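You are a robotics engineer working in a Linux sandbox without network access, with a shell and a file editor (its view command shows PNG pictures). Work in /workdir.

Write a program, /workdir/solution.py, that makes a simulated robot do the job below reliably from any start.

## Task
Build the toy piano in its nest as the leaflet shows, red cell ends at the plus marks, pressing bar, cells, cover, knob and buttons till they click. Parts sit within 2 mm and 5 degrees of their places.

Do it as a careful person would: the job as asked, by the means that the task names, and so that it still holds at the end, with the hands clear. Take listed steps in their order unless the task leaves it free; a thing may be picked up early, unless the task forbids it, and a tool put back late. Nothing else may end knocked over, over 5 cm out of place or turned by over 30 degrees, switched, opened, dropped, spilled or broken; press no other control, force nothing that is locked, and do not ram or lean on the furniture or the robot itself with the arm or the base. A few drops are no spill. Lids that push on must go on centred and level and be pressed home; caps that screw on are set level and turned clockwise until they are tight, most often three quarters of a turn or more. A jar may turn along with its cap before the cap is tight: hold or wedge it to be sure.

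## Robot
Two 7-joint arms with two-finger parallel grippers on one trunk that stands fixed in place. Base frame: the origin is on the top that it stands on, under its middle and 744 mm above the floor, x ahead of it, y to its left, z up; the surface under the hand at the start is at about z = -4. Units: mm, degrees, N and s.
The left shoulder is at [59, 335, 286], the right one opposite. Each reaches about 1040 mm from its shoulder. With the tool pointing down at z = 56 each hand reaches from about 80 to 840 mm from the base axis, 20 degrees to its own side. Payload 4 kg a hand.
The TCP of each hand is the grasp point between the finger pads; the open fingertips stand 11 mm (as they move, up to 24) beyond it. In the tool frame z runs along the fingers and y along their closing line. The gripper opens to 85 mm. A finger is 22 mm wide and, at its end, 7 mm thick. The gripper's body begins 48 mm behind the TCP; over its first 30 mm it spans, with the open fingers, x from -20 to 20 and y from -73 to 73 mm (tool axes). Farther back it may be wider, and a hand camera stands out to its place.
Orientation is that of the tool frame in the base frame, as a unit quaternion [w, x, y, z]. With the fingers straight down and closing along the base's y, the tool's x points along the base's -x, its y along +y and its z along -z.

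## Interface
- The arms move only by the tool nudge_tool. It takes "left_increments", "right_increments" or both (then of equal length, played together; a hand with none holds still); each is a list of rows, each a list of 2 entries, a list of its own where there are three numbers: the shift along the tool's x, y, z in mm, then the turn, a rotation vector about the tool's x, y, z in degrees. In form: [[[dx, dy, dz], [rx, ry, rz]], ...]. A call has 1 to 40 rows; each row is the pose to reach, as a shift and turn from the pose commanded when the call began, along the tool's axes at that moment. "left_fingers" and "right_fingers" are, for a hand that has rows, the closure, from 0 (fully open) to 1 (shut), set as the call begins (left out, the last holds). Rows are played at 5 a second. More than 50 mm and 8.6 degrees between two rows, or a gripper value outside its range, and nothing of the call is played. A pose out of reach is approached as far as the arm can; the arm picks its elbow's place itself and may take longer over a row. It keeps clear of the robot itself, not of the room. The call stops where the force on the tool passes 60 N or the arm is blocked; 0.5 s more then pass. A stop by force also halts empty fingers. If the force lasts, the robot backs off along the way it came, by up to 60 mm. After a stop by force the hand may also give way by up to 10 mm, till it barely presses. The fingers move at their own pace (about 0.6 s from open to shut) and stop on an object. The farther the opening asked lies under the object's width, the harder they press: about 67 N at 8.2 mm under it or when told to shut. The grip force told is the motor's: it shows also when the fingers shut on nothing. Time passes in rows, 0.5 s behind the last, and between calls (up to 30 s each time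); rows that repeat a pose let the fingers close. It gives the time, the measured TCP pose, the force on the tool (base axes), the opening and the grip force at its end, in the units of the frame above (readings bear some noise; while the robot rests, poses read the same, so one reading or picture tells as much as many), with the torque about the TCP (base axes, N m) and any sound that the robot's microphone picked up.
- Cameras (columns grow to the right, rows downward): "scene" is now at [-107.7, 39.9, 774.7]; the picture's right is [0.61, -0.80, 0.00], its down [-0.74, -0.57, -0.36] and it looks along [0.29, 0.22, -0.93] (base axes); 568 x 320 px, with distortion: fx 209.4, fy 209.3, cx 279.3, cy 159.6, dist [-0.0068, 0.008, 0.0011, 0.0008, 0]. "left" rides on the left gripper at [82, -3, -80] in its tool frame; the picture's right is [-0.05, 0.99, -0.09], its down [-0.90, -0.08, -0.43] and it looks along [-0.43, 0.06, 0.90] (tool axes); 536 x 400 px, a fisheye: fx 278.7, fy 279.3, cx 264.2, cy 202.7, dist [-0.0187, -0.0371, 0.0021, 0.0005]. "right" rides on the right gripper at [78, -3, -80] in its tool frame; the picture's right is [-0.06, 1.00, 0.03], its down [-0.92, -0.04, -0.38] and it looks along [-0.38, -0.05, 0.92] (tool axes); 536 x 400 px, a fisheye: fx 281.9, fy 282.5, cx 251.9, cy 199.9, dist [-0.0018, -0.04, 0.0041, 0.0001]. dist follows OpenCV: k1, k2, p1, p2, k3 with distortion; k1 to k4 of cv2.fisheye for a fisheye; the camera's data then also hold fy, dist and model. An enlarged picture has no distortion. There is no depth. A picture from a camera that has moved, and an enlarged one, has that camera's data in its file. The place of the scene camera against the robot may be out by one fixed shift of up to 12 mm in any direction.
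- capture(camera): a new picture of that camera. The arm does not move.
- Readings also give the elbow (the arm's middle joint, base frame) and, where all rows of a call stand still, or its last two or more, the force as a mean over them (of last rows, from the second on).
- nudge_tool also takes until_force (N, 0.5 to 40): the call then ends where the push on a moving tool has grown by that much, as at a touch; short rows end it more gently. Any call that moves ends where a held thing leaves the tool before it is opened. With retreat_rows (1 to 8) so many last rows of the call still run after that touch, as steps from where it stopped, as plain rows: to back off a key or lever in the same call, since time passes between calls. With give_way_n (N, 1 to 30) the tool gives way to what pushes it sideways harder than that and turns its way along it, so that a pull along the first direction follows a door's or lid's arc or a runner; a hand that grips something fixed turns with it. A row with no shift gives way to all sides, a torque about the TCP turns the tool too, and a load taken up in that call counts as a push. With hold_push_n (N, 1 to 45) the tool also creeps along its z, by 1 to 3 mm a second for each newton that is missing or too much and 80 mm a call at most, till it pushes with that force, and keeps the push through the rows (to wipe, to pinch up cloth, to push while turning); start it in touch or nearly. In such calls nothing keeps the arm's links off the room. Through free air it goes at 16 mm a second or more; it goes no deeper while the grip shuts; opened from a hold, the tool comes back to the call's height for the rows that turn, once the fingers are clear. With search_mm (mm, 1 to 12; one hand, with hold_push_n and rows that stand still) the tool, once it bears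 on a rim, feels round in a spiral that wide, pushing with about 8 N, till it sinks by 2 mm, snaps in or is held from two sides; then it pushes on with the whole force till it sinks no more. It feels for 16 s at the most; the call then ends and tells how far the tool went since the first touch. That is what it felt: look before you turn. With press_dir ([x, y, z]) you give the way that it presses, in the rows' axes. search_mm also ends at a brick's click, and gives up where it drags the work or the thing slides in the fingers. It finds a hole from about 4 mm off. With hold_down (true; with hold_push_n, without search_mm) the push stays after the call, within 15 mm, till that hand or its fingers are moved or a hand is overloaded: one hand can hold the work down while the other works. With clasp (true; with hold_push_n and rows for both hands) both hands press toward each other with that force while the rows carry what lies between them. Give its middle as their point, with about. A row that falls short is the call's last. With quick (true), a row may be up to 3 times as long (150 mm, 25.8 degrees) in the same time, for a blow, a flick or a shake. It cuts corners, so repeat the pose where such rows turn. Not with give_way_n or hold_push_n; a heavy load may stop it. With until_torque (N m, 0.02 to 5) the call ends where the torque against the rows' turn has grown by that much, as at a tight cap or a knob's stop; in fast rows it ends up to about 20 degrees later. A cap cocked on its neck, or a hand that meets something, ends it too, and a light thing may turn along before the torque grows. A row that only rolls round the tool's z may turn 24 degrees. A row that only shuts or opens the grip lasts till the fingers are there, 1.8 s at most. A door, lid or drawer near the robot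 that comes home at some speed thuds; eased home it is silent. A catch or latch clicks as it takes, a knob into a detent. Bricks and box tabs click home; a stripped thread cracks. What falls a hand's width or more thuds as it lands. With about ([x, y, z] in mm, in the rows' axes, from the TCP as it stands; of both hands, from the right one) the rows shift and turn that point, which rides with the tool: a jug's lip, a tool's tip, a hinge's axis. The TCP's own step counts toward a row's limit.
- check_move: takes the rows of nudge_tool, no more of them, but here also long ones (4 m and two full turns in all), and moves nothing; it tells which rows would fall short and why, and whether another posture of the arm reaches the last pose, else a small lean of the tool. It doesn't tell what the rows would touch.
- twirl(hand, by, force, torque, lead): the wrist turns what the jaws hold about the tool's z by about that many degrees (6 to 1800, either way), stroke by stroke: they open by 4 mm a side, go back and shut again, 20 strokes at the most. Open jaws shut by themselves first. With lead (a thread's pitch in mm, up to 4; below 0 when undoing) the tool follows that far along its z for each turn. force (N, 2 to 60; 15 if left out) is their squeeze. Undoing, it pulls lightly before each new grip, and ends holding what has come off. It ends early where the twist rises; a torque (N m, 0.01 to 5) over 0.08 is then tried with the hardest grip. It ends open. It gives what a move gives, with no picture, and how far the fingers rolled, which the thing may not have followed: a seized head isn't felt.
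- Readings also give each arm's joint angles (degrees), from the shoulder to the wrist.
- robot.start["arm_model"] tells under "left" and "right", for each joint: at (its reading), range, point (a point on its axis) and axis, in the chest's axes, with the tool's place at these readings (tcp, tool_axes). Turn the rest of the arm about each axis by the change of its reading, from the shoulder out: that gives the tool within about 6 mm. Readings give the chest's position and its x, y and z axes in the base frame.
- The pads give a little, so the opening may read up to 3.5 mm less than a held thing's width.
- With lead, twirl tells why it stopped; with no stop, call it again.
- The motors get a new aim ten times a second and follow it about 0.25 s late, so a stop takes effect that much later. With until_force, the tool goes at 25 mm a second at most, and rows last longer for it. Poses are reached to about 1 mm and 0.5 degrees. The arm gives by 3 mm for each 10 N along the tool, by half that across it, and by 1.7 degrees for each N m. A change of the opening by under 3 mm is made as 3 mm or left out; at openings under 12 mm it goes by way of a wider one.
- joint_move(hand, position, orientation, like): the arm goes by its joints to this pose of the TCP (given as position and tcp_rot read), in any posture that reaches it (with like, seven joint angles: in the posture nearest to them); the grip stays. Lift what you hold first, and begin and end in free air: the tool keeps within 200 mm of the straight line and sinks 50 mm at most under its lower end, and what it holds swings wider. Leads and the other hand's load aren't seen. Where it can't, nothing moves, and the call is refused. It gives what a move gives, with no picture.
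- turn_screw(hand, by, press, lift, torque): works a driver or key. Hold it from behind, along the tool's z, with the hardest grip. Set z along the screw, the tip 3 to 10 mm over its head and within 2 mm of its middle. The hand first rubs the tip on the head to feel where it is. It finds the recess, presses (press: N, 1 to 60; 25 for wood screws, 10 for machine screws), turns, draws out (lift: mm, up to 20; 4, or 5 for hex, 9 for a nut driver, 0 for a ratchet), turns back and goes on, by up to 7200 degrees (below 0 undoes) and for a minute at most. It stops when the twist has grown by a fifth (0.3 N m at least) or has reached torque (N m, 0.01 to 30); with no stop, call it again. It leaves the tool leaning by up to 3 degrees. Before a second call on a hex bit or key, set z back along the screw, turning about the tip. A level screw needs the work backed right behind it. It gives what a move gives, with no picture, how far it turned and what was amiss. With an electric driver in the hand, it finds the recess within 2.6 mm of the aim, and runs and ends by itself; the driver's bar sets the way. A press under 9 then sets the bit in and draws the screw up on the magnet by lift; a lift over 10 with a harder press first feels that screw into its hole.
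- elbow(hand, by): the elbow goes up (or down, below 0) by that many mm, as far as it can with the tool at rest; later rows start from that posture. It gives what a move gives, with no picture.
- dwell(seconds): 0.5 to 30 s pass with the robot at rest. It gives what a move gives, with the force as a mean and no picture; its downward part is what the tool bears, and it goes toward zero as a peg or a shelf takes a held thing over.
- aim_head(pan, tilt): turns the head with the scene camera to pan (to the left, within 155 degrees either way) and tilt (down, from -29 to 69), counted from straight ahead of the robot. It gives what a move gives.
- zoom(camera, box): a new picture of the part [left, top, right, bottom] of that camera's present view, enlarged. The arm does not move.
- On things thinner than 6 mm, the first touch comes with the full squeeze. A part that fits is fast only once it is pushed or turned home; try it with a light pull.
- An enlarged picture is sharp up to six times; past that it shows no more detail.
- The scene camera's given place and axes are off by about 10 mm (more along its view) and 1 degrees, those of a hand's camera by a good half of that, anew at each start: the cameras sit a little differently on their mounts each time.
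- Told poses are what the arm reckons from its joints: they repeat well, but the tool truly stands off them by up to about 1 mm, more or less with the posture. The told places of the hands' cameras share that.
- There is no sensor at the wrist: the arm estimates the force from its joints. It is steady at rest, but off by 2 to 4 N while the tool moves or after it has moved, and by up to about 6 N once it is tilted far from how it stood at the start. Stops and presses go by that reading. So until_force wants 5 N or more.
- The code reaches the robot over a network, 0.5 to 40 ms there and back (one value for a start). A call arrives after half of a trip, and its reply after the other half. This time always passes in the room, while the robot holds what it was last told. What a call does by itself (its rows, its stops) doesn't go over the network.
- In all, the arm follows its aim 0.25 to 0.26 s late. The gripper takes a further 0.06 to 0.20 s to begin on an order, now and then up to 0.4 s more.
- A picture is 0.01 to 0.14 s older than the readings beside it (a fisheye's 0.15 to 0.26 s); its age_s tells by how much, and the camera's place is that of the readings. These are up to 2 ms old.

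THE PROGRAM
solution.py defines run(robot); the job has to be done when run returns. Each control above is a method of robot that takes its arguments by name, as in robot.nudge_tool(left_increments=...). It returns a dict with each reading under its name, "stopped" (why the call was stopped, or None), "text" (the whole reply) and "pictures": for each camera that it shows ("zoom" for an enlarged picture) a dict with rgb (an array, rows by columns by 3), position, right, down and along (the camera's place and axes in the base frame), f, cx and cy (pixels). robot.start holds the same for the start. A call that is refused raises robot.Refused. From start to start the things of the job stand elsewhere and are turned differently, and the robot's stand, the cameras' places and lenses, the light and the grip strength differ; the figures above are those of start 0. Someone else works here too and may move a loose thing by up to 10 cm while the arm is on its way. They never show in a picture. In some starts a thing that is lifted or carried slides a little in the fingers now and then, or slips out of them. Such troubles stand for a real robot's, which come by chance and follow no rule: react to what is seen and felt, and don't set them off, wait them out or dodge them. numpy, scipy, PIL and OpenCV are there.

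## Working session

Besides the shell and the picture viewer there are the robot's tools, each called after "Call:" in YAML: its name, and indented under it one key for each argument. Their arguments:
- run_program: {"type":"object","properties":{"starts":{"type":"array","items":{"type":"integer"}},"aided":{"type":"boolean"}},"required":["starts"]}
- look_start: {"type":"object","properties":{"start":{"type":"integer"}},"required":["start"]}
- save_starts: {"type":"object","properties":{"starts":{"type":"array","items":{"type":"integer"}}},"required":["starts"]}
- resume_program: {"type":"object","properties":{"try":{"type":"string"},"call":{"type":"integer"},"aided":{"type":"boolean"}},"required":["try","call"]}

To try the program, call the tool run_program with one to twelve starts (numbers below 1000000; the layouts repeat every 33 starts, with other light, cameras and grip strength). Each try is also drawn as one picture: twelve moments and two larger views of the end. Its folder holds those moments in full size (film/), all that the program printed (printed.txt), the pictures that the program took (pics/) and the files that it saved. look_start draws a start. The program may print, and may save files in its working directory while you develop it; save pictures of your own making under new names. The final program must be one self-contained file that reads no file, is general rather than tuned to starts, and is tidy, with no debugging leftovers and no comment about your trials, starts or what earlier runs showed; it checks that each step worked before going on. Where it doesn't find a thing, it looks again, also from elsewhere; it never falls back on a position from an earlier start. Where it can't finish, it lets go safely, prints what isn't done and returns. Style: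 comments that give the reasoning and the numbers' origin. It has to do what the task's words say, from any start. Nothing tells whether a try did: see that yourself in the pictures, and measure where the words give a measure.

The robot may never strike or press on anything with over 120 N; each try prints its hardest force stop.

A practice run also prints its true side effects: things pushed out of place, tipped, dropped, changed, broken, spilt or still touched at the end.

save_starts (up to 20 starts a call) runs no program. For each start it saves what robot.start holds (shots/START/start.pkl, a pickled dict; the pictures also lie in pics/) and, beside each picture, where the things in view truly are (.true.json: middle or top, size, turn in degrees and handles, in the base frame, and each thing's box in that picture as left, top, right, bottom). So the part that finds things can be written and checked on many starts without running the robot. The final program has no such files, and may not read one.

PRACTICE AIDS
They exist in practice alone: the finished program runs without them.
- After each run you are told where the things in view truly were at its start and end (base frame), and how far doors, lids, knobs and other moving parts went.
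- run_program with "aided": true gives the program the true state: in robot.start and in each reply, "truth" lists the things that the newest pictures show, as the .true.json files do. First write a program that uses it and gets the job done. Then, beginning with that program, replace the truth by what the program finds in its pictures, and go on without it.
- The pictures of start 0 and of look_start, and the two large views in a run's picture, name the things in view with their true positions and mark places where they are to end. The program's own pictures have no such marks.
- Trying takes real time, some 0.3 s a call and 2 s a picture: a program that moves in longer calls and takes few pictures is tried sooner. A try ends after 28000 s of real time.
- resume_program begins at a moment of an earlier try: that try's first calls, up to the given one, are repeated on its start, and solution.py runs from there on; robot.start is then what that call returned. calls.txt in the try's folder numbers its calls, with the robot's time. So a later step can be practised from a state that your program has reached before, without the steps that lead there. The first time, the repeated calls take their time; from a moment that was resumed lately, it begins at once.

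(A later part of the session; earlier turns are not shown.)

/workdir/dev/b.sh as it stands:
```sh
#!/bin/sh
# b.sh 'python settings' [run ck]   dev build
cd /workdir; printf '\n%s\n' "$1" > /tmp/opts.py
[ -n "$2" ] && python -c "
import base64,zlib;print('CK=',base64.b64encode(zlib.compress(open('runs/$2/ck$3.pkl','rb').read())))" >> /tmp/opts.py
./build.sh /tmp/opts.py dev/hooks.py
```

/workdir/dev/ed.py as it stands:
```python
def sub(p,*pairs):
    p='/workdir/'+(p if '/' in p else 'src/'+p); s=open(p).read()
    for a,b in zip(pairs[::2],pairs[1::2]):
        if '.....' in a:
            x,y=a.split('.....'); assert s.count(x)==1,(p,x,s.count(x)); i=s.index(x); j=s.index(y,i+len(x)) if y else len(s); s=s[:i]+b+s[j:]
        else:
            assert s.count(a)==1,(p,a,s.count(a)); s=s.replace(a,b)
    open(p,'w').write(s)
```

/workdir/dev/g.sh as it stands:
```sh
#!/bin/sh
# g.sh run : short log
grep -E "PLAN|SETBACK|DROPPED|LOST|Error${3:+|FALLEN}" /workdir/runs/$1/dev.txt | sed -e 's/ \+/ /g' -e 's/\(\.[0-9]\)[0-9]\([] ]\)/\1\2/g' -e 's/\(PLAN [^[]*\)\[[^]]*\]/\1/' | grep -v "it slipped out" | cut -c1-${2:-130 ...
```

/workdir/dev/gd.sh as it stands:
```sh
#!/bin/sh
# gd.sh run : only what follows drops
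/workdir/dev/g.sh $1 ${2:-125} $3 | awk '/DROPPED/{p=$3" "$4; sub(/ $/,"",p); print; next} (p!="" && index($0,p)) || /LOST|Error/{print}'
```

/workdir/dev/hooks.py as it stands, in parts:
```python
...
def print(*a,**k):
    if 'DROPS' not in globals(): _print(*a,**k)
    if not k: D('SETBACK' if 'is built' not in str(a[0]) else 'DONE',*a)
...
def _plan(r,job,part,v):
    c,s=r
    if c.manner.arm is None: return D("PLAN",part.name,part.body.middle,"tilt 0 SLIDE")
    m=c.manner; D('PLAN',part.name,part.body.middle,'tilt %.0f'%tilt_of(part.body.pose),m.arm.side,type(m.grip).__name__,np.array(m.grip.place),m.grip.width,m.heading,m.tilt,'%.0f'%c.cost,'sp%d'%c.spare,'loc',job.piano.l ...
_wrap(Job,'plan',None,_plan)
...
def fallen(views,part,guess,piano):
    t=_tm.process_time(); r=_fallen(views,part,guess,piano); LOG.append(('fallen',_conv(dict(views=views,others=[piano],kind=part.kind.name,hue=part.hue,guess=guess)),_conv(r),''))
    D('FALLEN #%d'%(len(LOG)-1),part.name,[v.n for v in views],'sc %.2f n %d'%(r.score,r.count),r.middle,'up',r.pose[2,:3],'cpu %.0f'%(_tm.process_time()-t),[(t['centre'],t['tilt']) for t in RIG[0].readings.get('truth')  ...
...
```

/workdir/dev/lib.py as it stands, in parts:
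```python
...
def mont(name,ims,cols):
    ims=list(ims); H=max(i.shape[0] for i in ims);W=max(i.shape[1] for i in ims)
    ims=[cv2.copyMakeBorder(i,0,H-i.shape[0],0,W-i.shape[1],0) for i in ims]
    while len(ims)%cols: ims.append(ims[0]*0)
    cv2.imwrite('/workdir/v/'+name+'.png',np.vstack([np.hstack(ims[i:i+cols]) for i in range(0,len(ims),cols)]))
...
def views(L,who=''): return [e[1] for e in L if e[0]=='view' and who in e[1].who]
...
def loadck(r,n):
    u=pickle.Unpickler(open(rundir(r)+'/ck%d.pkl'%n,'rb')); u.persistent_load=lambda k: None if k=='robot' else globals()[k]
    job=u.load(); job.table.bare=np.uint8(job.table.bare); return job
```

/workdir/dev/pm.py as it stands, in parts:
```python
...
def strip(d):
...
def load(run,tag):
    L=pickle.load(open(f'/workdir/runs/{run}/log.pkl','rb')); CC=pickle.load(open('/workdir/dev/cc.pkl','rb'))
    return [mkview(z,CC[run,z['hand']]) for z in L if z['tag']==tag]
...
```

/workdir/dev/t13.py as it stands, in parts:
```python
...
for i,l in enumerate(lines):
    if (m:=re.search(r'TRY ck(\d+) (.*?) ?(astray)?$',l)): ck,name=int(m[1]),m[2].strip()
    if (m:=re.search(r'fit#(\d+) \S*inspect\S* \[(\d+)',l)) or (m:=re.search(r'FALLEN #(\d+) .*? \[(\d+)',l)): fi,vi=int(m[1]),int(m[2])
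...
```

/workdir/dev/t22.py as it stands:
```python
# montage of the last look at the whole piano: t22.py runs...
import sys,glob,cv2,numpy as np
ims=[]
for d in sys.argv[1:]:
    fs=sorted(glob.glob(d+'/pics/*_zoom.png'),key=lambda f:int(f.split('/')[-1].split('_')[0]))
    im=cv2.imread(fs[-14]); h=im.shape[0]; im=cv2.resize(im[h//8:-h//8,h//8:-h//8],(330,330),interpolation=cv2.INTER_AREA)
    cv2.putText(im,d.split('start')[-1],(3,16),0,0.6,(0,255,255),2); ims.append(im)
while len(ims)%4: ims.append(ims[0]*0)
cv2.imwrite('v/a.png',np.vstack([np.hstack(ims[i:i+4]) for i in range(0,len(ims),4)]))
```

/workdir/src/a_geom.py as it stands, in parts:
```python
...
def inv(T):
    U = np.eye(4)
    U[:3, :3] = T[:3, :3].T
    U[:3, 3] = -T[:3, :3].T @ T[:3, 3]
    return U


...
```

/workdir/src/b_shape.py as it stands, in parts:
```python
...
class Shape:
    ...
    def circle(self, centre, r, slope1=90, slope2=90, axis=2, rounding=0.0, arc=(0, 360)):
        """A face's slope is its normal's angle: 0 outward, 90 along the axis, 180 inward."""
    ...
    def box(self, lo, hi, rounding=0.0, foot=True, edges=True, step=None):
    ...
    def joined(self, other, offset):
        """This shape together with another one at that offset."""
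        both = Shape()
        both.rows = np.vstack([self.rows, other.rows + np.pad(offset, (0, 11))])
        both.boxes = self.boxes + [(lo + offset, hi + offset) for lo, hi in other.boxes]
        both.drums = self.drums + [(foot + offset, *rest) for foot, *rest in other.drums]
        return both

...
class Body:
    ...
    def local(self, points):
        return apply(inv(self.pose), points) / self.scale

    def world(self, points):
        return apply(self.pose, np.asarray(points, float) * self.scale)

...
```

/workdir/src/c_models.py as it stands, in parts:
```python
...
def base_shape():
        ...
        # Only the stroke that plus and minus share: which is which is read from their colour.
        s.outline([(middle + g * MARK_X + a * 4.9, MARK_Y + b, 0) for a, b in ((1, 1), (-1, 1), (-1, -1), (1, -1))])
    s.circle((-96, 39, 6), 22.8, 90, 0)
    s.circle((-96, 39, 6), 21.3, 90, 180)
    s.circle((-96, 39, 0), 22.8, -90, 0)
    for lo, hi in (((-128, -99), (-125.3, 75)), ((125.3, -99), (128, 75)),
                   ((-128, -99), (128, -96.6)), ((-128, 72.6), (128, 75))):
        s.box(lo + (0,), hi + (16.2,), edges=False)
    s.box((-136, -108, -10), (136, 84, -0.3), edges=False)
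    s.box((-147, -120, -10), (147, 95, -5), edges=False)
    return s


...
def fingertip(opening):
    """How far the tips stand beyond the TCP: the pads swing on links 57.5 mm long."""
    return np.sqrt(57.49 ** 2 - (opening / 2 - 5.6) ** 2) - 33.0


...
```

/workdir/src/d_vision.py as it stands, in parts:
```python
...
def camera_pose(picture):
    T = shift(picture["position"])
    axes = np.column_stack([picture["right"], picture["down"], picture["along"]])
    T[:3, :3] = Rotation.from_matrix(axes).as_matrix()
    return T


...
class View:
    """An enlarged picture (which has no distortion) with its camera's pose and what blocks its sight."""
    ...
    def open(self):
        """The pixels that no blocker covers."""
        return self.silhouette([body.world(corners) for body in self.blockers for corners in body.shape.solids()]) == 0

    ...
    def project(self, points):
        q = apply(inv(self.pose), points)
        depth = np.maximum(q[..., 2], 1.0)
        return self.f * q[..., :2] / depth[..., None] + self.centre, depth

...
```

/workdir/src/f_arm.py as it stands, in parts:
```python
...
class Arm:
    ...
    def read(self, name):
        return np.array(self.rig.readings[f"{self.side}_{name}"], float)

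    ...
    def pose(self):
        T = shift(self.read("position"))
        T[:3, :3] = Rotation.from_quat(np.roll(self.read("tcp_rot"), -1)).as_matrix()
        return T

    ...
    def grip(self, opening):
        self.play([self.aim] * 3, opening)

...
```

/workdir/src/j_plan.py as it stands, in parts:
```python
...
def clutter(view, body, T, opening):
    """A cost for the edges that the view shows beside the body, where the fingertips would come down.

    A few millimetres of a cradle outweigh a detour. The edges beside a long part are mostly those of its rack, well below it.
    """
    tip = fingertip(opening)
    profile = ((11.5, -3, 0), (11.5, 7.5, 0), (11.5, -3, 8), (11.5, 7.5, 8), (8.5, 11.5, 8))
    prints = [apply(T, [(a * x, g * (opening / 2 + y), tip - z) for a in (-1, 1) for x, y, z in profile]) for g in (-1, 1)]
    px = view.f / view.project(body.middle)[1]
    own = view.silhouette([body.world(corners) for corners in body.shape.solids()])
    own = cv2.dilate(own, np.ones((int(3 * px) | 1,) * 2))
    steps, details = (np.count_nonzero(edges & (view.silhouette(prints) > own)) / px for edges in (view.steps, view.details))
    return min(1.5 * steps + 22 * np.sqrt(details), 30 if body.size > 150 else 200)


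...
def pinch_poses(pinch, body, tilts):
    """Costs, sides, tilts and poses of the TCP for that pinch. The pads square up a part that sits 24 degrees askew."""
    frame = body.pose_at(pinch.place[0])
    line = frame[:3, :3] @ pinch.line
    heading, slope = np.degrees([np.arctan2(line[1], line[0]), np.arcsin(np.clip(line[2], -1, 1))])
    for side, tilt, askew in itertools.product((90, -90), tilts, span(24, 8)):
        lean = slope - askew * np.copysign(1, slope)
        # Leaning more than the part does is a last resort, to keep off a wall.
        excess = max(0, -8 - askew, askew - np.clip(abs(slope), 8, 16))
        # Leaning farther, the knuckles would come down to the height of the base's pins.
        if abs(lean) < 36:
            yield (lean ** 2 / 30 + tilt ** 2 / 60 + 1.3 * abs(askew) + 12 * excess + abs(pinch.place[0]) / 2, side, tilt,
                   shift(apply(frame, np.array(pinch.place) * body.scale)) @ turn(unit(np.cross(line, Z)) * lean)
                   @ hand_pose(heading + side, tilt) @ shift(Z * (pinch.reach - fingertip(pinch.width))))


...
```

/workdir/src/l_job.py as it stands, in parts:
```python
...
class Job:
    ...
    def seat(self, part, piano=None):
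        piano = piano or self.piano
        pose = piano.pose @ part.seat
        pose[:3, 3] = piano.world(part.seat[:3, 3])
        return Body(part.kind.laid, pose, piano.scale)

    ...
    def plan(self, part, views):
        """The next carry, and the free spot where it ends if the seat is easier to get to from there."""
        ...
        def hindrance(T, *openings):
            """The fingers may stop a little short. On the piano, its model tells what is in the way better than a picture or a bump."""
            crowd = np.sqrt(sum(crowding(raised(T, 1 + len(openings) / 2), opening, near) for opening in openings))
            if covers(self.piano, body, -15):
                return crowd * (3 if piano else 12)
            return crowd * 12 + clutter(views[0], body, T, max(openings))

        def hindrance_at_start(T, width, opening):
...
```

View /workdir/v/a.png

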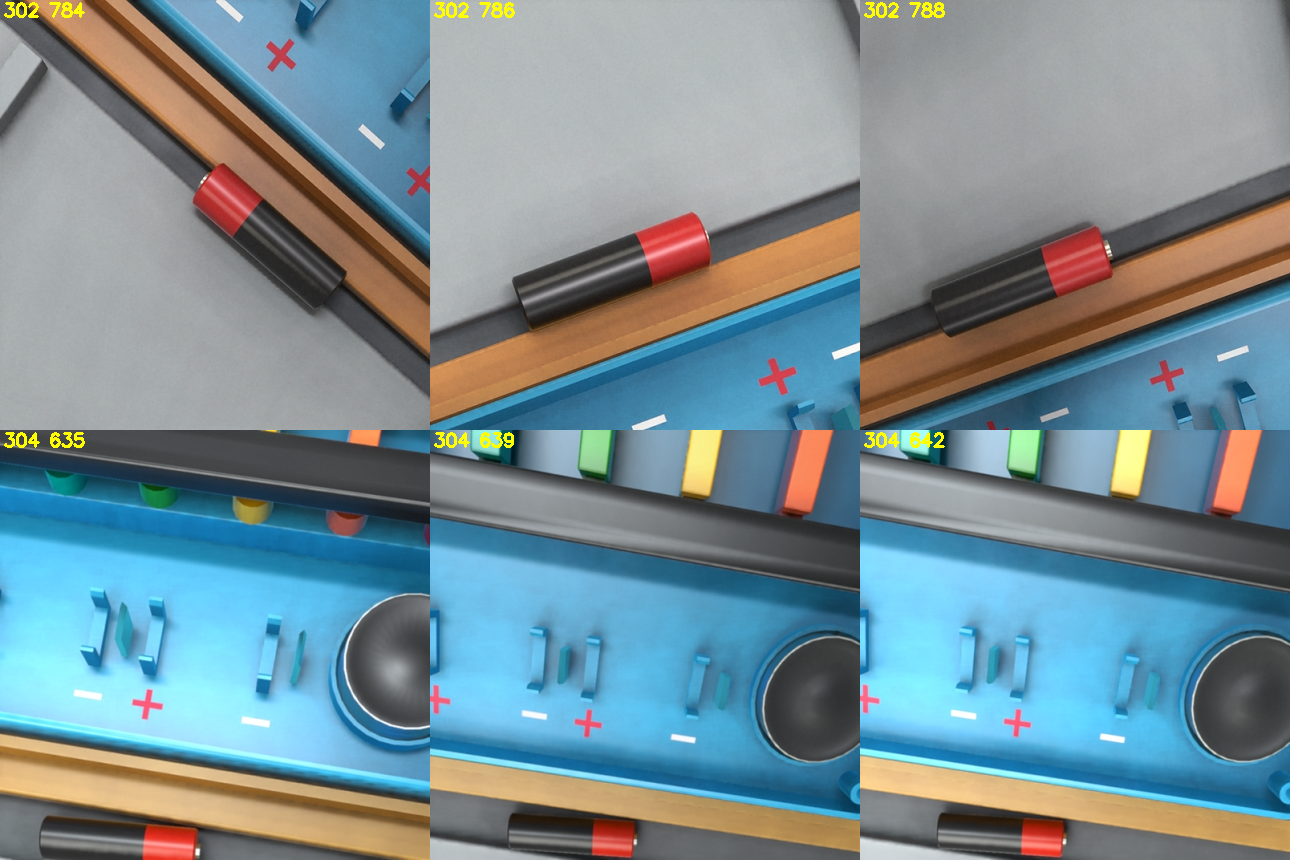

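```bash
cd /workdir && cat > /tmp/t.py <<'EOF'
exec(open('/workdir/dev/lib.py').read())
import re
for r,t0,t1 in (('068_start302',1358,1500),('068_start304',1106,1400)):
    cks=sorted(int(os.path.basename(f)[2:-4]) for f in glob.glob(f'runs/{r}/ck*.pkl')); job=loadck(r,cks[-2]); P=job.piano
    print(r,P.scale)
    for line in open(f'runs/{r}/dev.txt'):
        try: t=float(line[:6])
        except: continue
        if t0<t<t1 and ('PLAN' in line or 'feel<take' in line and 'STOP' in line or 'close_on' in line):
            m=re.search(r' p (\[[^]]*\]) F (\[[^]]*\]) o (\S+)',line)
            print('   ',P.local(np.array(eval(m.group(1)))),m.group(2),m.group(3),'tip %.1f'%fingertip(float(m.group(3)))) if m else print(line[45:150].strip())
# nest edges
r='068_start302'; job=loadck(r,sorted(int(os.path.basename(f)[2:-4]) for f in glob.glob(f'runs/{r}/ck*.pkl'))[-2]); arm=job.arms[0]
fs=sorted(glob.glob(f'runs/{r}/pics/*_zoom.png'),key=lambda f:int(f.split('/')[-1].split('_')[0])); ims=[]
for n in (204,205,206):
    j=json.load(open(fs[n][:-3]+'json')); j['rgb']=cv2.imread(fs[n])[:,:,::-1].copy()
    v=View(j,camera_pose(j)@arm.correction,[]); im=cv2.imread(fs[n]); print(job.piano.local(v.eye))
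    for k,(y,z) in enumerate(((75,16.2),(84,-0.3),(84,-5),(95,-5),(95,-10.6))):
        for x in range(-30,40,4):
            u=v.project(job.piano.world((x,y,z)))[0]; cv2.circle(im,tuple(int(a) for a in u),2,[(0,0,255),(0,255,0),(255,0,0),(0,255,255),(255,0,255)][k],-1)
    ims.append(cv2.resize(im,(520,520)))
mont('a',ims,3)
EOF
python /tmp/t.py
```

```text
068_start302 0.9515821431615284
t 0 left Pinch [0 0 0] 14.3 90 0 96 sp8 loc [  5. 100.   1.] yaw -0 sl -0 lean -25
t 0 left Pinch [24  0  0] 14.3 90 0 147 sp8 loc [  5. 100.   2.] yaw -0 sl 0 lean -25
068_start304 0.9439081645587771
t 0 left Pinch [24  0  0] 14.3 90 0 66 sp8 loc [-17. 105.  -3.] yaw -175 sl -0 lean 25
    [-43.05 117.66  26.06] [0.9, 0.8, 1.1] 20.8 tip 24.3
t 1 left Pinch [-24   0   0] 14.3 90 0 114 sp8 loc [-17. 105.  -3.] yaw -176 sl -0 lean 0
    [  6.74 108.15  23.73] [0.5, 0.4, 1.7] 21.1 tip 24.3
t 2 left Grip [0 0] 14.3 0 13 238 sp8 loc [-17. 105.  -3.] yaw -176 sl 2 lean 0
    [-14.73 106.37  25.11] [-0.2, -1.2, 2.6] 21.1 tip 24.3
t 2 left Pinch [0 0 0] 50.4 -90 0 171 sp8 loc [-17. 105.  -3.] yaw -176 sl 6 lean 10
    [-22.35 110.86  21.08] [0.4, -0.4, 2.4] 55.2 tip 20.1
t 2 left Grip [0 0] 14.3 0 13 396 sp8 loc [-17. 105.  -3.] yaw -176 sl 2 lean 0
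    [-14.4  106.34  25.  ] [0.1, 0.1, 3.5] 20.8 tip 24.3
t 2 left Pinch [-12   0   0] 14.3 90 45 302 sp8 loc [-17. 105.  -3.] yaw -176 sl 6 lean 8
    [-17.57 108.63  23.73] [0.8, -0.7, 4.6] 21.1 tip 24.3
t 1 right Grip [0 0] 50.4 270 20 310 sp8 loc [-17. 105.  -3.] yaw -176 sl 4 lean 1 ('ASIDE', array([335.
    [-18.41 100.8   18.96] [1.0, -1.1, 2.5] 47.5 tip 21.5
[  0.44 131.96 222.3 ]
[-17.63  33.92 207.84]
[ 28.35 132.42 221.91]
```

View /workdir/v/a.png

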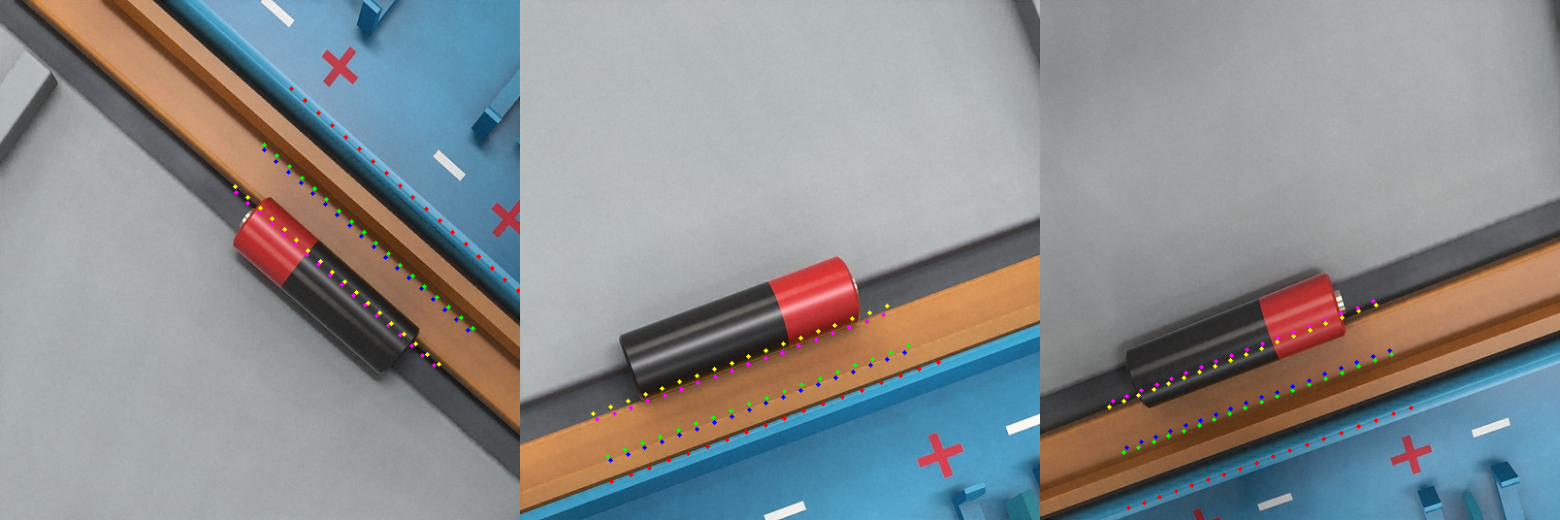

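```bash
cd /workdir && cat > /tmp/e.py <<'EOF'
exec(open('/workdir/dev/ed.py').read())
sub('c_models.py','''    s.box((-136, -108, -10), (136, 84, -0.3), edges=False)
    s.box((-147, -120, -10), (147, 95, -5), edges=False)
''','''    # The nest's rim and plate.
    for lo, hi in (((-133.5, -104.5), (-128, 80.5)), ((128, -104.5), (133.5, 80.5)),
                   ((-128, -104.5), (128, -99)), ((-128, 75), (128, 80.5))):
        s.box(lo + (-2,), hi + (8,), edges=False)
    s.box((-128, -99, -10), (128, 75, -0.3), edges=False)
    s.box((-147, -120, -10), (147, 95, -2), edges=False)
''')
EOF
python /tmp/e.py; cat > dev/t30.py <<'EOF'
exec(open('/workdir/dev/lib.py').read())
import re
for r,ns,name in (('068_start302',(206,205,204),'cell 2'),('068_start304',(181,180,179),'cell 1')):
    txt=open(f'runs/{r}/dev.txt').read(); ck=int(re.findall(r'TRY ck(\d+)',txt[:txt.index(str(list(ns)))])[-1]); job=loadck(r,ck)
    shape=base_shape()
    for p in job.parts:
        if p.seated: shape=shape.joined(p.kind.laid,p.seat[:3,3])
    job.piano=replace(job.piano,shape=shape)
    fs=sorted(glob.glob(f'runs/{r}/pics/*_zoom.png'),key=lambda f:int(f.split('/')[-1].split('_')[0])); vs=[]; arm=job.arms[0]
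    for n in ns:
        j=json.load(open(fs[n][:-3]+'json')); j['rgb']=cv2.imread(fs[n])[:,:,::-1].copy(); vs.append(View(j,camera_pose(j)@arm.correction,[]))
    part=[p for p in job.parts if p.name==name][0]; part.body=fallen(vs,part,part.body,job.piano); part.bumps=[]; part.failures=[]
    for k in range(3):
        c,s=job.plan(part,vs); m=c.manner; T=inv(job.piano.pose)@part.body.pose@c.take
        print(r,m.arm.side,type(m.grip).__name__,m.grip.place,m.grip.width,m.tilt,round(c.cost),c.spare,T[:3,3]/job.piano.scale,'lean %.0f'%np.degrees(np.arcsin(T[2,1])),'clutter %.0f'%clutter(vs[0],part.body,part.body.pose@c.take,m.grip.width*job.piano.scale+c.spare)); part.failures.append(m)
EOF
python dev/t30.py
```

```text
068_start302 left Pinch (np.int64(0), 0, 0) 14.3 0 96 4.0 [  5.88 102.84  23.19] lean -8 clutter 72
068_start302 left Pinch (np.int64(0), 0, 0) 14.3 0 99 8.0 [  5.93 109.09  21.34] lean -25 clutter 75
068_start302 left Pinch (np.int64(12), 0, 0) 14.3 0 102 4.0 [ 17.88 102.8   23.28] lean -8 clutter 72
068_start304 left Pinch (0, 0, 0) 50.4 0 71 8.0 [-20.96 111.24  16.2 ] lean 9 clutter 49
068_start304 right Pinch (0, 0, 0) 50.4 0 93 8.0 [-20.96 111.24  16.2 ] lean -9 clutter 49
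068_start304 right Pinch (0, 0, 0) 50.4 0 108 8.0 [-20.96 111.24  16.2 ] lean 9 clutter 49
```

```bash
cd /workdir && cat > /tmp/e.py <<'EOF'
exec(open('/workdir/dev/ed.py').read())
sub('j_plan.py','''            yield (lean ** 2 / 30 + tilt ** 2 / 60 + 1.3 * abs(askew) + 12 * excess + abs(pinch.place[0]) / 2, side, tilt,
''','''            cost = lean ** 2 / 30 + tilt ** 2 / 60 + max(1.3, pinch.width / 16) * abs(askew) + 12 * excess
            yield (cost + abs(pinch.place[0]) / 2, side, tilt,
''')
sub('l_job.py','''            return crowd * 12 + clutter(views[0], body, T, max(openings))
''','''            return crowd * 12 + min(clutter(views[0], body, T, max(openings)), 30 if piano or kind.long else 200)
''','''On the piano, its model tells what is in the way better than a picture or a bump."""''',
'''On the piano, its model tells what is in the way better than a picture or a bump.

            The edges seen beside it, or beside a long part, are mostly those of the nest and the rack, which are low.
            """''')
sub('j_plan.py','''    """A cost for the edges that the view shows beside the body, where the fingertips would come down.

    A few millimetres of a cradle outweigh a detour. The edges beside a long part are mostly those of its rack, well below it.
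    """''','''    """A cost for the edges seen beside the body, where the fingertips would come down. A bit of a cradle outweighs a detour."""''',
'min(1.5 * steps + 22 * np.sqrt(details), 30 if body.size > 150 else 200)','1.5 * steps + 22 * np.sqrt(details)')
EOF
python /tmp/e.py; sed -i 's/30 if piano or kind.long else 200/30 if piano or kind.size > 150 else 200/' src/l_job.py; grep -n "clutter(" src/*.py | cut -c1-80; python dev/t30.py
```

```text
src/j_plan.py:76:def clutter(view, body, T, opening):
src/l_job.py:133:            return crowd * 12 + min(clutter(views[0], body, T, 
068_start302 left Pinch (0, 0, 0) 50.4 0 33 8.0 [ 5.73 99.77 20.34] lean 0 clutter 291
068_start302 left Pinch (np.int64(0), 0, 0) 14.3 0 54 8.0 [  5.93 109.09  21.34] lean -25 clutter 75
068_start302 left Pinch (np.int64(0), 0, 0) 14.3 0 55 4.0 [  5.88 102.84  23.19] lean -8 clutter 72
068_start304 left Pinch (0, 0, 0) 50.4 0 39 8.0 [-18.3  111.43  16.42] lean 1 clutter 89
068_start304 left Pinch (np.int64(0), 0, 0) 14.3 0 54 8.0 [-17.19 114.54  17.44] lean 25 clutter 165
068_start304 right Pinch (0, 0, 0) 50.4 0 57 8.0 [-18.3  111.43  16.42] lean -1 clutter 89
```

```bash
cd /workdir && sed -i 's/30 if piano or kind.size > 150 else 200/30 if piano and part.astray or kind.size > 150 else 200/' src/l_job.py && dev/b.sh 'DROPS=["cell","button","knob"]; SHARE=(0.65,1.05); GOON=1'
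```

```text
3080 solution.py
```

Call:
run_program:
  starts: [302,304,305,306]
  aided: true

```text
start 302: the program ran to its end; ended at 2903 s after 1396 calls; force stops 0; side effects: none; picture: runs/074_start302/film.png
truly, at the start (base frame, mm): contact board middle [510.0, 309.0, 13.0], turned 74.0 degrees; dome strip middle [560.0, 297.0, 14.0], turned -105.0 degrees; red piano key middle [569.0, 519.0, 10.0], turned -132.0 degrees; orange piano key middle [188.0, 508.0, 6.0], turned 152.0 degrees; yellow piano key middle [721.0, 536.0, 6.0], turned -155.0 degrees; green piano key middle [552.0, 795.0, 6.0], turned 70.0 degrees; teal piano key middle [408.0, 576.0, 10.0], turned 179.0 degrees; blue piano key middle [568.0, 627.0, 10.0], turned 64.0 degrees; purple piano key middle [467.0, 726.0, 10.0], turned 146.0 degrees; pink piano key middle [622.0, 682.0, 10.0], turned -122.0 degrees; large speaker middle [259.0, -29.0, 5.0], turned 126.0 degrees; key bar middle [611.0, 300.0, 16.0], turned 75.0 degrees; dry cell middle [429.0, 122.0, 11.0], turned -88.0 degrees; dry cell middle [304.0, 105.0, 6.0], turned 77.0 degrees; dry cell middle [362.0, -36.0, 12.0], turned 93.0 degrees; piano cover middle [173.0, 90.0, 21.0], turned -102.0 degrees
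truly, at the end (base frame, mm): contact board middle [337.0, 360.0, 12.0], turned -104.0 degrees; dome strip middle [337.0, 360.0, 17.0], turned 76.0 degrees; red piano key middle [386.0, 444.0, 28.0], turned -104.0 degrees; orange piano key middle [379.0, 418.0, 28.0], turned -105.0 degrees; yellow piano key middle [373.0, 392.0, 28.0], turned -104.0 degrees; green piano key middle [366.0, 366.0, 28.0], turned -104.0 degrees; teal piano key middle [359.0, 341.0, 28.0], turned -104.0 degrees; blue piano key middle [353.0, 315.0, 28.0], turned -104.0 degrees; purple piano key middle [346.0, 289.0, 28.0], turned -104.0 degrees; pink piano key middle [340.0, 263.0, 28.0], turned -104.0 degrees; large speaker middle [462.0, 423.0, 15.0], turned -22.0 degrees; key bar middle [403.0, 343.0, 38.0], turned -104.0 degrees; dry cell middle [424.0, 267.0, 20.0], turned -104.0 degrees; dry cell middle [437.0, 317.0, 21.0], turned -105.0 degrees; dry cell middle [450.0, 367.0, 20.0], turned -104.0 degrees; piano cover middle [422.0, 339.0, 46.0], turned -104.0 degrees

start 304: the program ran to its end; ended at 3940 s after 1859 calls; force stops 0; side effects: piano pad yellow on the floor; picture: runs/074_start304/film.png
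truly, at the start (base frame, mm): contact board middle [489.0, 164.0, 5.0], turned 74.0 degrees; dome strip middle [532.0, 154.0, 6.0], turned -103.0 degrees; red piano key middle [560.0, 387.0, 2.0], turned -74.0 degrees; orange piano key middle [580.0, 491.0, 2.0], turned 74.0 degrees; yellow piano key middle [397.0, 471.0, 2.0], turned -105.0 degrees; green piano key middle [581.0, 438.0, 2.0], turned 80.0 degrees; teal piano key middle [428.0, 683.0, -2.0], turned -135.0 degrees; blue piano key middle [614.0, 681.0, -2.0], turned 80.0 degrees; purple piano key middle [719.0, 387.0, -2.0], turned -69.0 degrees; pink piano key middle [412.0, 549.0, 2.0], turned -114.0 degrees; large speaker middle [289.0, -256.0, -3.0], turned 168.0 degrees; key bar middle [571.0, 153.0, 8.0], turned 71.0 degrees; dry cell middle [401.0, -51.0, 7.0], turned -100.0 degrees; dry cell middle [387.0, -133.0, 7.0], turned -100.0 degrees; dry cell middle [372.0, -215.0, 7.0], turned -100.0 degrees; piano cover middle [171.0, -116.0, 13.0], turned -105.0 degrees
truly, at the end (base frame, mm): contact board middle [299.0, 209.0, 4.0], turned 77.0 degrees; dome strip middle [299.0, 209.0, 9.0], turned -103.0 degrees; red piano key middle [346.0, 293.0, 20.0], turned -103.0 degrees; orange piano key middle [340.0, 268.0, 20.0], turned -104.0 degrees; yellow piano key middle [334.0, 242.0, 20.0], turned -103.0 degrees; green piano key middle [328.0, 216.0, 20.0], turned -104.0 degrees; teal piano key middle [322.0, 190.0, 20.0], turned -104.0 degrees; blue piano key middle [316.0, 165.0, 20.0], turned -104.0 degrees; purple piano key middle [310.0, 139.0, 20.0], turned -103.0 degrees; pink piano key middle [303.0, 113.0, 20.0], turned -103.0 degrees; key bar middle [365.0, 194.0, 30.0],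 turned -103.0 degrees; dry cell middle [399.0, 168.0, 12.0], turned -103.0 degrees; dry cell middle [411.0, 218.0, 12.0], turned -103.0 degrees; dry cell middle [387.0, 119.0, 12.0], turned -103.0 degrees; piano cover middle [384.0, 189.0, 38.0], turned -103.0 degrees; volume knob middle [371.0, 101.0, 45.0], turned 63.0 degrees

start 305: the program ran to its end; ended at 3532 s after 1636 calls; force stops 0; side effects: none; picture: runs/074_start305/film.png
truly, at the start (base frame, mm): contact board middle [441.0, 345.0, 5.0], turned 81.0 degrees; dome strip middle [493.0, 350.0, 6.0], turned -88.0 degrees; red piano key middle [408.0, 712.0, 2.0], turned 3.0 degrees; orange piano key middle [144.0, 751.0, -2.0], turned -165.0 degrees; yellow piano key middle [567.0, 634.0, -2.0], turned 177.0 degrees; green piano key middle [422.0, 876.0, -2.0], turned -87.0 degrees; teal piano key middle [301.0, 679.0, 2.0], turned -86.0 degrees; blue piano key middle [312.0, 621.0, 2.0], turned -75.0 degrees; purple piano key middle [165.0, 560.0, -2.0], turned -16.0 degrees; pink piano key middle [429.0, 598.0, 2.0], turned -38.0 degrees; large speaker middle [497.0, -114.0, 1.0], turned 176.0 degrees; key bar middle [548.0, 346.0, 8.0], turned 91.0 degrees; dry cell middle [419.0, 179.0, -2.0], turned 131.0 degrees; dry cell middle [429.0, 26.0, 4.0], turned 45.0 degrees; dry cell middle [427.0, -117.0, 4.0], turned -43.0 degrees; piano cover middle [165.0, 31.0, 14.0], turned -83.0 degrees
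truly, at the end (base frame, mm): contact board middle [253.0, 342.0, 4.0], turned 92.0 degrees; dome strip middle [253.0, 342.0, 10.0], turned -88.0 degrees; red piano key middle [276.0, 439.0, 21.0], turned -88.0 degrees; orange piano key middle [277.0, 412.0, 21.0], turned -88.0 degrees; yellow piano key middle [278.0, 384.0, 21.0], turned -88.0 degrees; green piano key middle [279.0, 357.0, 21.0], turned -88.0 degrees; teal piano key middle [281.0, 330.0, 21.0], turned -88.0 degrees; blue piano key middle [281.0, 302.0, 21.0], turned -88.0 degrees; purple piano key middle [282.0, 275.0, 21.0], turned -88.0 degrees; pink piano key middle [283.0, 248.0, 21.0], turned -88.0 degrees; large speaker middle [358.0, 440.0, 8.0], turned 45.0 degrees; key bar middle [323.0, 345.0, 31.0], turned -88.0 degrees; dry cell middle [362.0, 381.0, 13.0], turned -88.0 degrees; dry cell middle [364.0, 328.0, 12.0], turned -89.0 degrees; dry cell middle [365.0, 276.0, 13.0], turned -88.0 degrees; piano cover middle [342.0, 345.0, 40.0], turned -88.0 degrees

start 306: the program ran to its end; ended at 2603 s after 1308 calls; force stops 0; side effects: none; picture: runs/074_start306/film.png
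truly, at the start (base frame, mm): contact board middle [423.0, 242.0, 14.0], turned -95.0 degrees; dome strip middle [474.0, 249.0, 16.0], turned -88.0 degrees; red piano key middle [77.0, 537.0, 7.0], turned 18.0 degrees; orange piano key middle [249.0, 537.0, 11.0], turned 123.0 degrees; yellow piano key middle [356.0, 645.0, 11.0], turned -33.0 degrees; green piano key middle [271.0, 452.0, 11.0], turned -68.0 degrees; teal piano key middle [261.0, 639.0, 11.0], turned -118.0 degrees; blue piano key middle [530.0, 540.0, 7.0], turned 148.0 degrees; purple piano key middle [371.0, 486.0, 11.0], turned -130.0 degrees; pink piano key middle [238.0, 755.0, 7.0], turned -64.0 degrees; large speaker middle [584.0, -106.0, 6.0], turned -81.0 degrees; key bar middle [506.0, 228.0, 17.0], turned 93.0 degrees; dry cell middle [379.0, 24.0, 17.0], turned -85.0 degrees; dry cell middle [366.0, -15.0, 13.0], turned 14.0 degrees; dry cell middle [395.0, -153.0, 17.0], turned -85.0 degrees; piano cover middle [171.0, -73.0, 23.0], turned -95.0 degrees
truly, at the end (base frame, mm): contact board middle [231.0, 239.0, 14.0], turned -88.0 degrees; dome strip middle [231.0, 240.0, 19.0], turned -88.0 degrees; red piano key middle [256.0, 339.0, 31.0], turned -88.0 degrees; orange piano key middle [257.0, 311.0, 31.0], turned -88.0 degrees; yellow piano key middle [258.0, 283.0, 31.0], turned -88.0 degrees; green piano key middle [259.0, 254.0, 31.0], turned -88.0 degrees; teal piano key middle [261.0, 227.0, 31.0], turned -88.0 degrees; blue piano key middle [262.0, 199.0, 31.0], turned -88.0 degrees; purple piano key middle [263.0, 170.0, 31.0], turned -88.0 degrees; pink piano key middle [264.0, 142.0, 31.0], turned -88.0 degrees; large speaker middle [340.0, 340.0, 17.0], turned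 -31.0 degrees; key bar middle [304.0, 242.0, 41.0], turned 92.0 degrees; dry cell middle [348.0, 172.0, 22.0], turned -88.0 degrees; dry cell middle [346.0, 226.0, 22.0], turned -88.0 degrees; dry cell middle [344.0, 280.0, 22.0], turned -88.0 degrees; piano cover middle [324.0, 243.0, 50.0], turned -88.0 degrees
```

```bash
cd /workdir && cp -r src dev/src_v4 && ls src && wc -l src/*.py && ls runs | tail -8 && dev/gd.sh 074_start304 | cut -c1-200 | tail -60
```

```text
a_geom.py
b_shape.py
c_models.py
d_vision.py
e_detect.py
f_arm.py
g_setup.py
h_kit.py
i_find.py
j_plan.py
k_search.py
l_job.py
    97 src/a_geom.py
   191 src/b_shape.py
   228 src/c_models.py
   299 src/d_vision.py
    88 src/e_detect.py
   446 src/f_arm.py
   165 src/g_setup.py
   156 src/h_kit.py
   264 src/i_find.py
   295 src/j_plan.py
   162 src/k_search.py
   542 src/l_job.py
  2933 total
070_start300
071_start300
072_start300
073_start253
074_start302
074_start304
074_start305
074_start306
1159.4 SETBACK cell 2: the fingers met something beside it
1172.6 PLAN cell 2  tilt 0 left Pinch [-12 0 0] 14.3 90 0 61 sp8 loc [ 63. 102. -3.] yaw -1 sl 0 lean -25 
1190.8 SETBACK cell 2: the fingers met something beside it
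1204.0 PLAN cell 2  tilt 0 right Grip [0 0] 50.4 270 30 251 sp8 loc [ 63. 103. -3.] yaw -2 sl 6 lean -0 ('ASIDE', array([334.
1280.4 PLAN cell 2  tilt 0 right Grip [0 0] 14.3 180 0 0 sp8 loc [207. 16. -5.] yaw -16 sl -0 lean -0 
1375.7 DROPPED cell 3
1398.2 PLAN cell 3  tilt 0 left Grip [0 0] 14.3 0 0 302 sp8 loc [69. 58. 7.] yaw 0 sl -0 lean 0 
1437.9 SETBACK cell 3: the fingers met something beside it
1467.1 PLAN cell 3  tilt 0 left Grip [0 0] 14.3 180 0 361 sp8 loc [69. 58. 6.] yaw -0 sl -0 lean 0 
1499.8 SETBACK cell 3: the fingers met something beside it
1515.7 PLAN cell 3  tilt 0 left Pinch [0 0 0] 50.4 90 0 195 sp8 loc [69. 59. 8.] yaw 0 sl 3 lean -8 
1534.3 SETBACK cell 3: the fingers met something beside it
1545.3 PLAN cell 3  tilt 0 right Grip [0 0] 14.3 180 13 413 sp8 loc [70. 60. 6.] yaw -0 sl 2 lean -0 
1584.8 SETBACK cell 3: the fingers met something beside it
1607.4 PLAN cell 3  tilt 0 right Pinch [24 0 0] 14.3 90 0 329 sp8 loc [70. 58. 7.] yaw -0 sl -0 lean -0 
1631.5 SETBACK cell 3: the fingers met something beside it
1655.7 PLAN cell 3  tilt 0 right Pinch [0 0 0] 50.4 -90 0 308 sp8 loc [69. 57. 7.] yaw -0 sl -3 lean 8 
1727.9 PLAN cell 3  tilt 0 right Grip [0 0] 14.3 0 0 31 sp8 loc [206. 17. -5.] yaw 103 sl -0 lean 0 
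1844.2 DROPPED purple knob
1871.1 SETBACK purple knob: it is not where it was thought to be
1901.3 PLAN purple knob  tilt 155 left Pinch [0. 0. 7.] 24.9 -90 0 88 sp8 loc [213. 66. 2.] yaw -149 sl -0 lean -16 
2012.5 PLAN purple knob  tilt 1 right Grip [0 0] 24.9 0 0 0 sp8 loc [199. 43. -3.] yaw 98 sl -0 lean 1 
2079.1 DROPPED red button
2102.2 SETBACK red button: it is not where it was thought to be
2149.1 PLAN red button  tilt 91 left Pinch [0. 0. 7.] 17.9 90 0 46 sp8 loc [52. 41. 47.] yaw -28 sl 0 lean -4 
2220.7 PLAN red button  tilt 92 left Pinch [0. 0. 7.] 17.9 -90 45 44 sp8 loc [206. 14. -2.] yaw 104 sl 0 lean -15 
2264.5 SETBACK red button: something is in the way on the free spot
2299.0 PLAN red button  tilt 0 left Grip [0 0] 17.9 0 0 8 sp8 loc [210. -9. -2.] yaw 72 sl -0 lean 0 
2380.7 DROPPED yellow button
2397.0 SETBACK yellow button: it is not where it was thought to be
2556.6 PLAN yellow button  tilt 101 right Pinch [0. 0. 7.] 17.9 90 0 84 sp8 loc [ 4. -107. 11.] yaw -180 sl 4 lean 0 
2601.5 SETBACK yellow button: the fingers closed to 7.6 mm with 0 N on a part 16.9 mm wide
2611.8 SETBACK yellow button: it is not where it was thought to be
2747.4 PLAN yellow button  tilt 94 right Pinch [0. 0. 7.] 17.9 90 0 81 sp8 loc [-105. -108. 25.] yaw -180 sl 0 lean 9 
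2795.8 SETBACK yellow button: the fingers closed to 8.4 mm with 0 N on a part 16.9 mm wide
2837.9 SETBACK yellow button: it is not where it was thought to be
3012.6 PLAN yellow button  tilt 94 right Pinch [0. 0. 7.] 14 -90 0 46 sp8 loc [ 95. -102. 32.] yaw 2 sl -0 lean 4 
3031.7 SETBACK yellow button: the fingers closed to 4.0 mm with 0 N on a part 13.2 mm wide
3042.5 PLAN yellow button  tilt 94 right Pinch [0. 0. 7.] 17.9 90 45 69 sp8 loc [ 72. -100. 22.] yaw -0 sl -0 lean 5 
3066.6 SETBACK yellow button: the fingers closed to 7.2 mm with 0 N on a part 16.9 mm wide
3090.3 PLAN yellow button  tilt 83 right Pinch [0. 0. 7.] 17.9 -90 20 68 sp8 loc [ 41. -102. 18.] yaw -4 sl -6 lean -14 
3114.3 SETBACK yellow button: the fingers closed to 7.2 mm with 0 N on a part 16.9 mm wide
3129.8 SETBACK yellow button: it is not where it was thought to be
3297.6 PLAN yellow button  tilt 98 left Pinch [0. 0. 7.] 17.9 90 0 127 sp8 loc [ 136. -111. -2.] yaw 2 sl 6 lean 11 
3340.9 SETBACK yellow button: the fingers closed to 19.9 mm with 20 N on a part 16.9 mm wide
3354.7 SETBACK yellow button: it is not where it was thought to be
3548.3 PLAN yellow button  tilt 84 right Pinch [0. 0. 7.] 17.9 -90 0 98 sp8 loc [ 120. -109. 10.] yaw -2 sl 5 lean -5 
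3570.7 SETBACK yellow button: the fingers closed to 7.9 mm with 0 N on a part 16.9 mm wide
3587.1 PLAN yellow button  tilt 90 right Pinch [0. 0. 7.] 17.9 90 0 77 sp8 loc [ 97. -103. 21.] yaw -180 sl 5 lean 10 
3607.9 SETBACK yellow button: the fingers closed to 8.8 mm with 0 N on a part 16.9 mm wide
3620.4 PLAN yellow button  tilt 85 right Pinch [0. 0. 7.] 17.9 90 0 49 sp8 loc [ 67. -102. 35.] yaw -10 sl -0 lean 11 
3639.3 SETBACK yellow button: it does not lie as it was seen
3680.1 PLAN yellow button  tilt 95 left Pinch [0. 0. 7.] 17.9 90 0 45 sp8 loc [ 67. -101. 37.] yaw 0 sl -0 lean 3 
3697.6 SETBACK yellow button: the fingers closed to 6.8 mm with 0 N on a part 16.9 mm wide
3700.2 LOST the yellow button could not be fitted
3723.3 DROPPED green button
3747.1 SETBACK green button: it is not where it was thought to be
3778.4 PLAN green button  tilt 92 left Pinch [0. 0. 7.] 17.9 -90 45 40 sp8 loc [207. -43. -1.] yaw 42 sl 0 lean -13 
3808.4 SETBACK green button: something is in the way on the free spot
3841.8 PLAN green button  tilt 0 right Grip [0 0] 17.9 0 0 6 sp8 loc [214. -10. -2.] yaw -108 sl -0 lean -0 
```

```bash
cd /workdir && python dev/t22.py runs/074_* ; cat dev/gd.sh; cat dev/g.sh; cat dev/c.sh
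```

```text
#!/bin/sh
# gd.sh run : only what follows drops
/workdir/dev/g.sh $1 ${2:-125} $3 | awk '/DROPPED/{p=$3" "$4; sub(/ $/,"",p); print; next} (p!="" && index($0,p)) || /LOST|Error/{print}'
#!/bin/sh
# g.sh run : short log
grep -E "PLAN|SETBACK|DROPPED|LOST|Error${3:+|FALLEN}" /workdir/runs/$1/dev.txt | sed -e 's/ \+/ /g' -e 's/\(\.[0-9]\)[0-9]\([] ]\)/\1\2/g' -e 's/\(PLAN [^[]*\)\[[^]]*\]/\1/' | grep -v "it slipped out" | cut -c1-${2:-130}
#!/bin/sh
# c.sh run 'pattern' before after [width]
f=/workdir/runs/$1/dev.txt
grep -v " view \| spot \| n [0-9][0-9] d " $f | grep -m1 -B$3 -A$4 "$2" | sed -e "s/, 'press_dir[^}]*//" -e "s/{'until_force': 8.0}//" -e 's/ \+/ /g' -e 's/stopped in row.*as much as.*/touch/' -e "${Q:-s/ q \[[^]]*\]//}" -e 's/ nudge//' | cut -c1-${5:-150}
```

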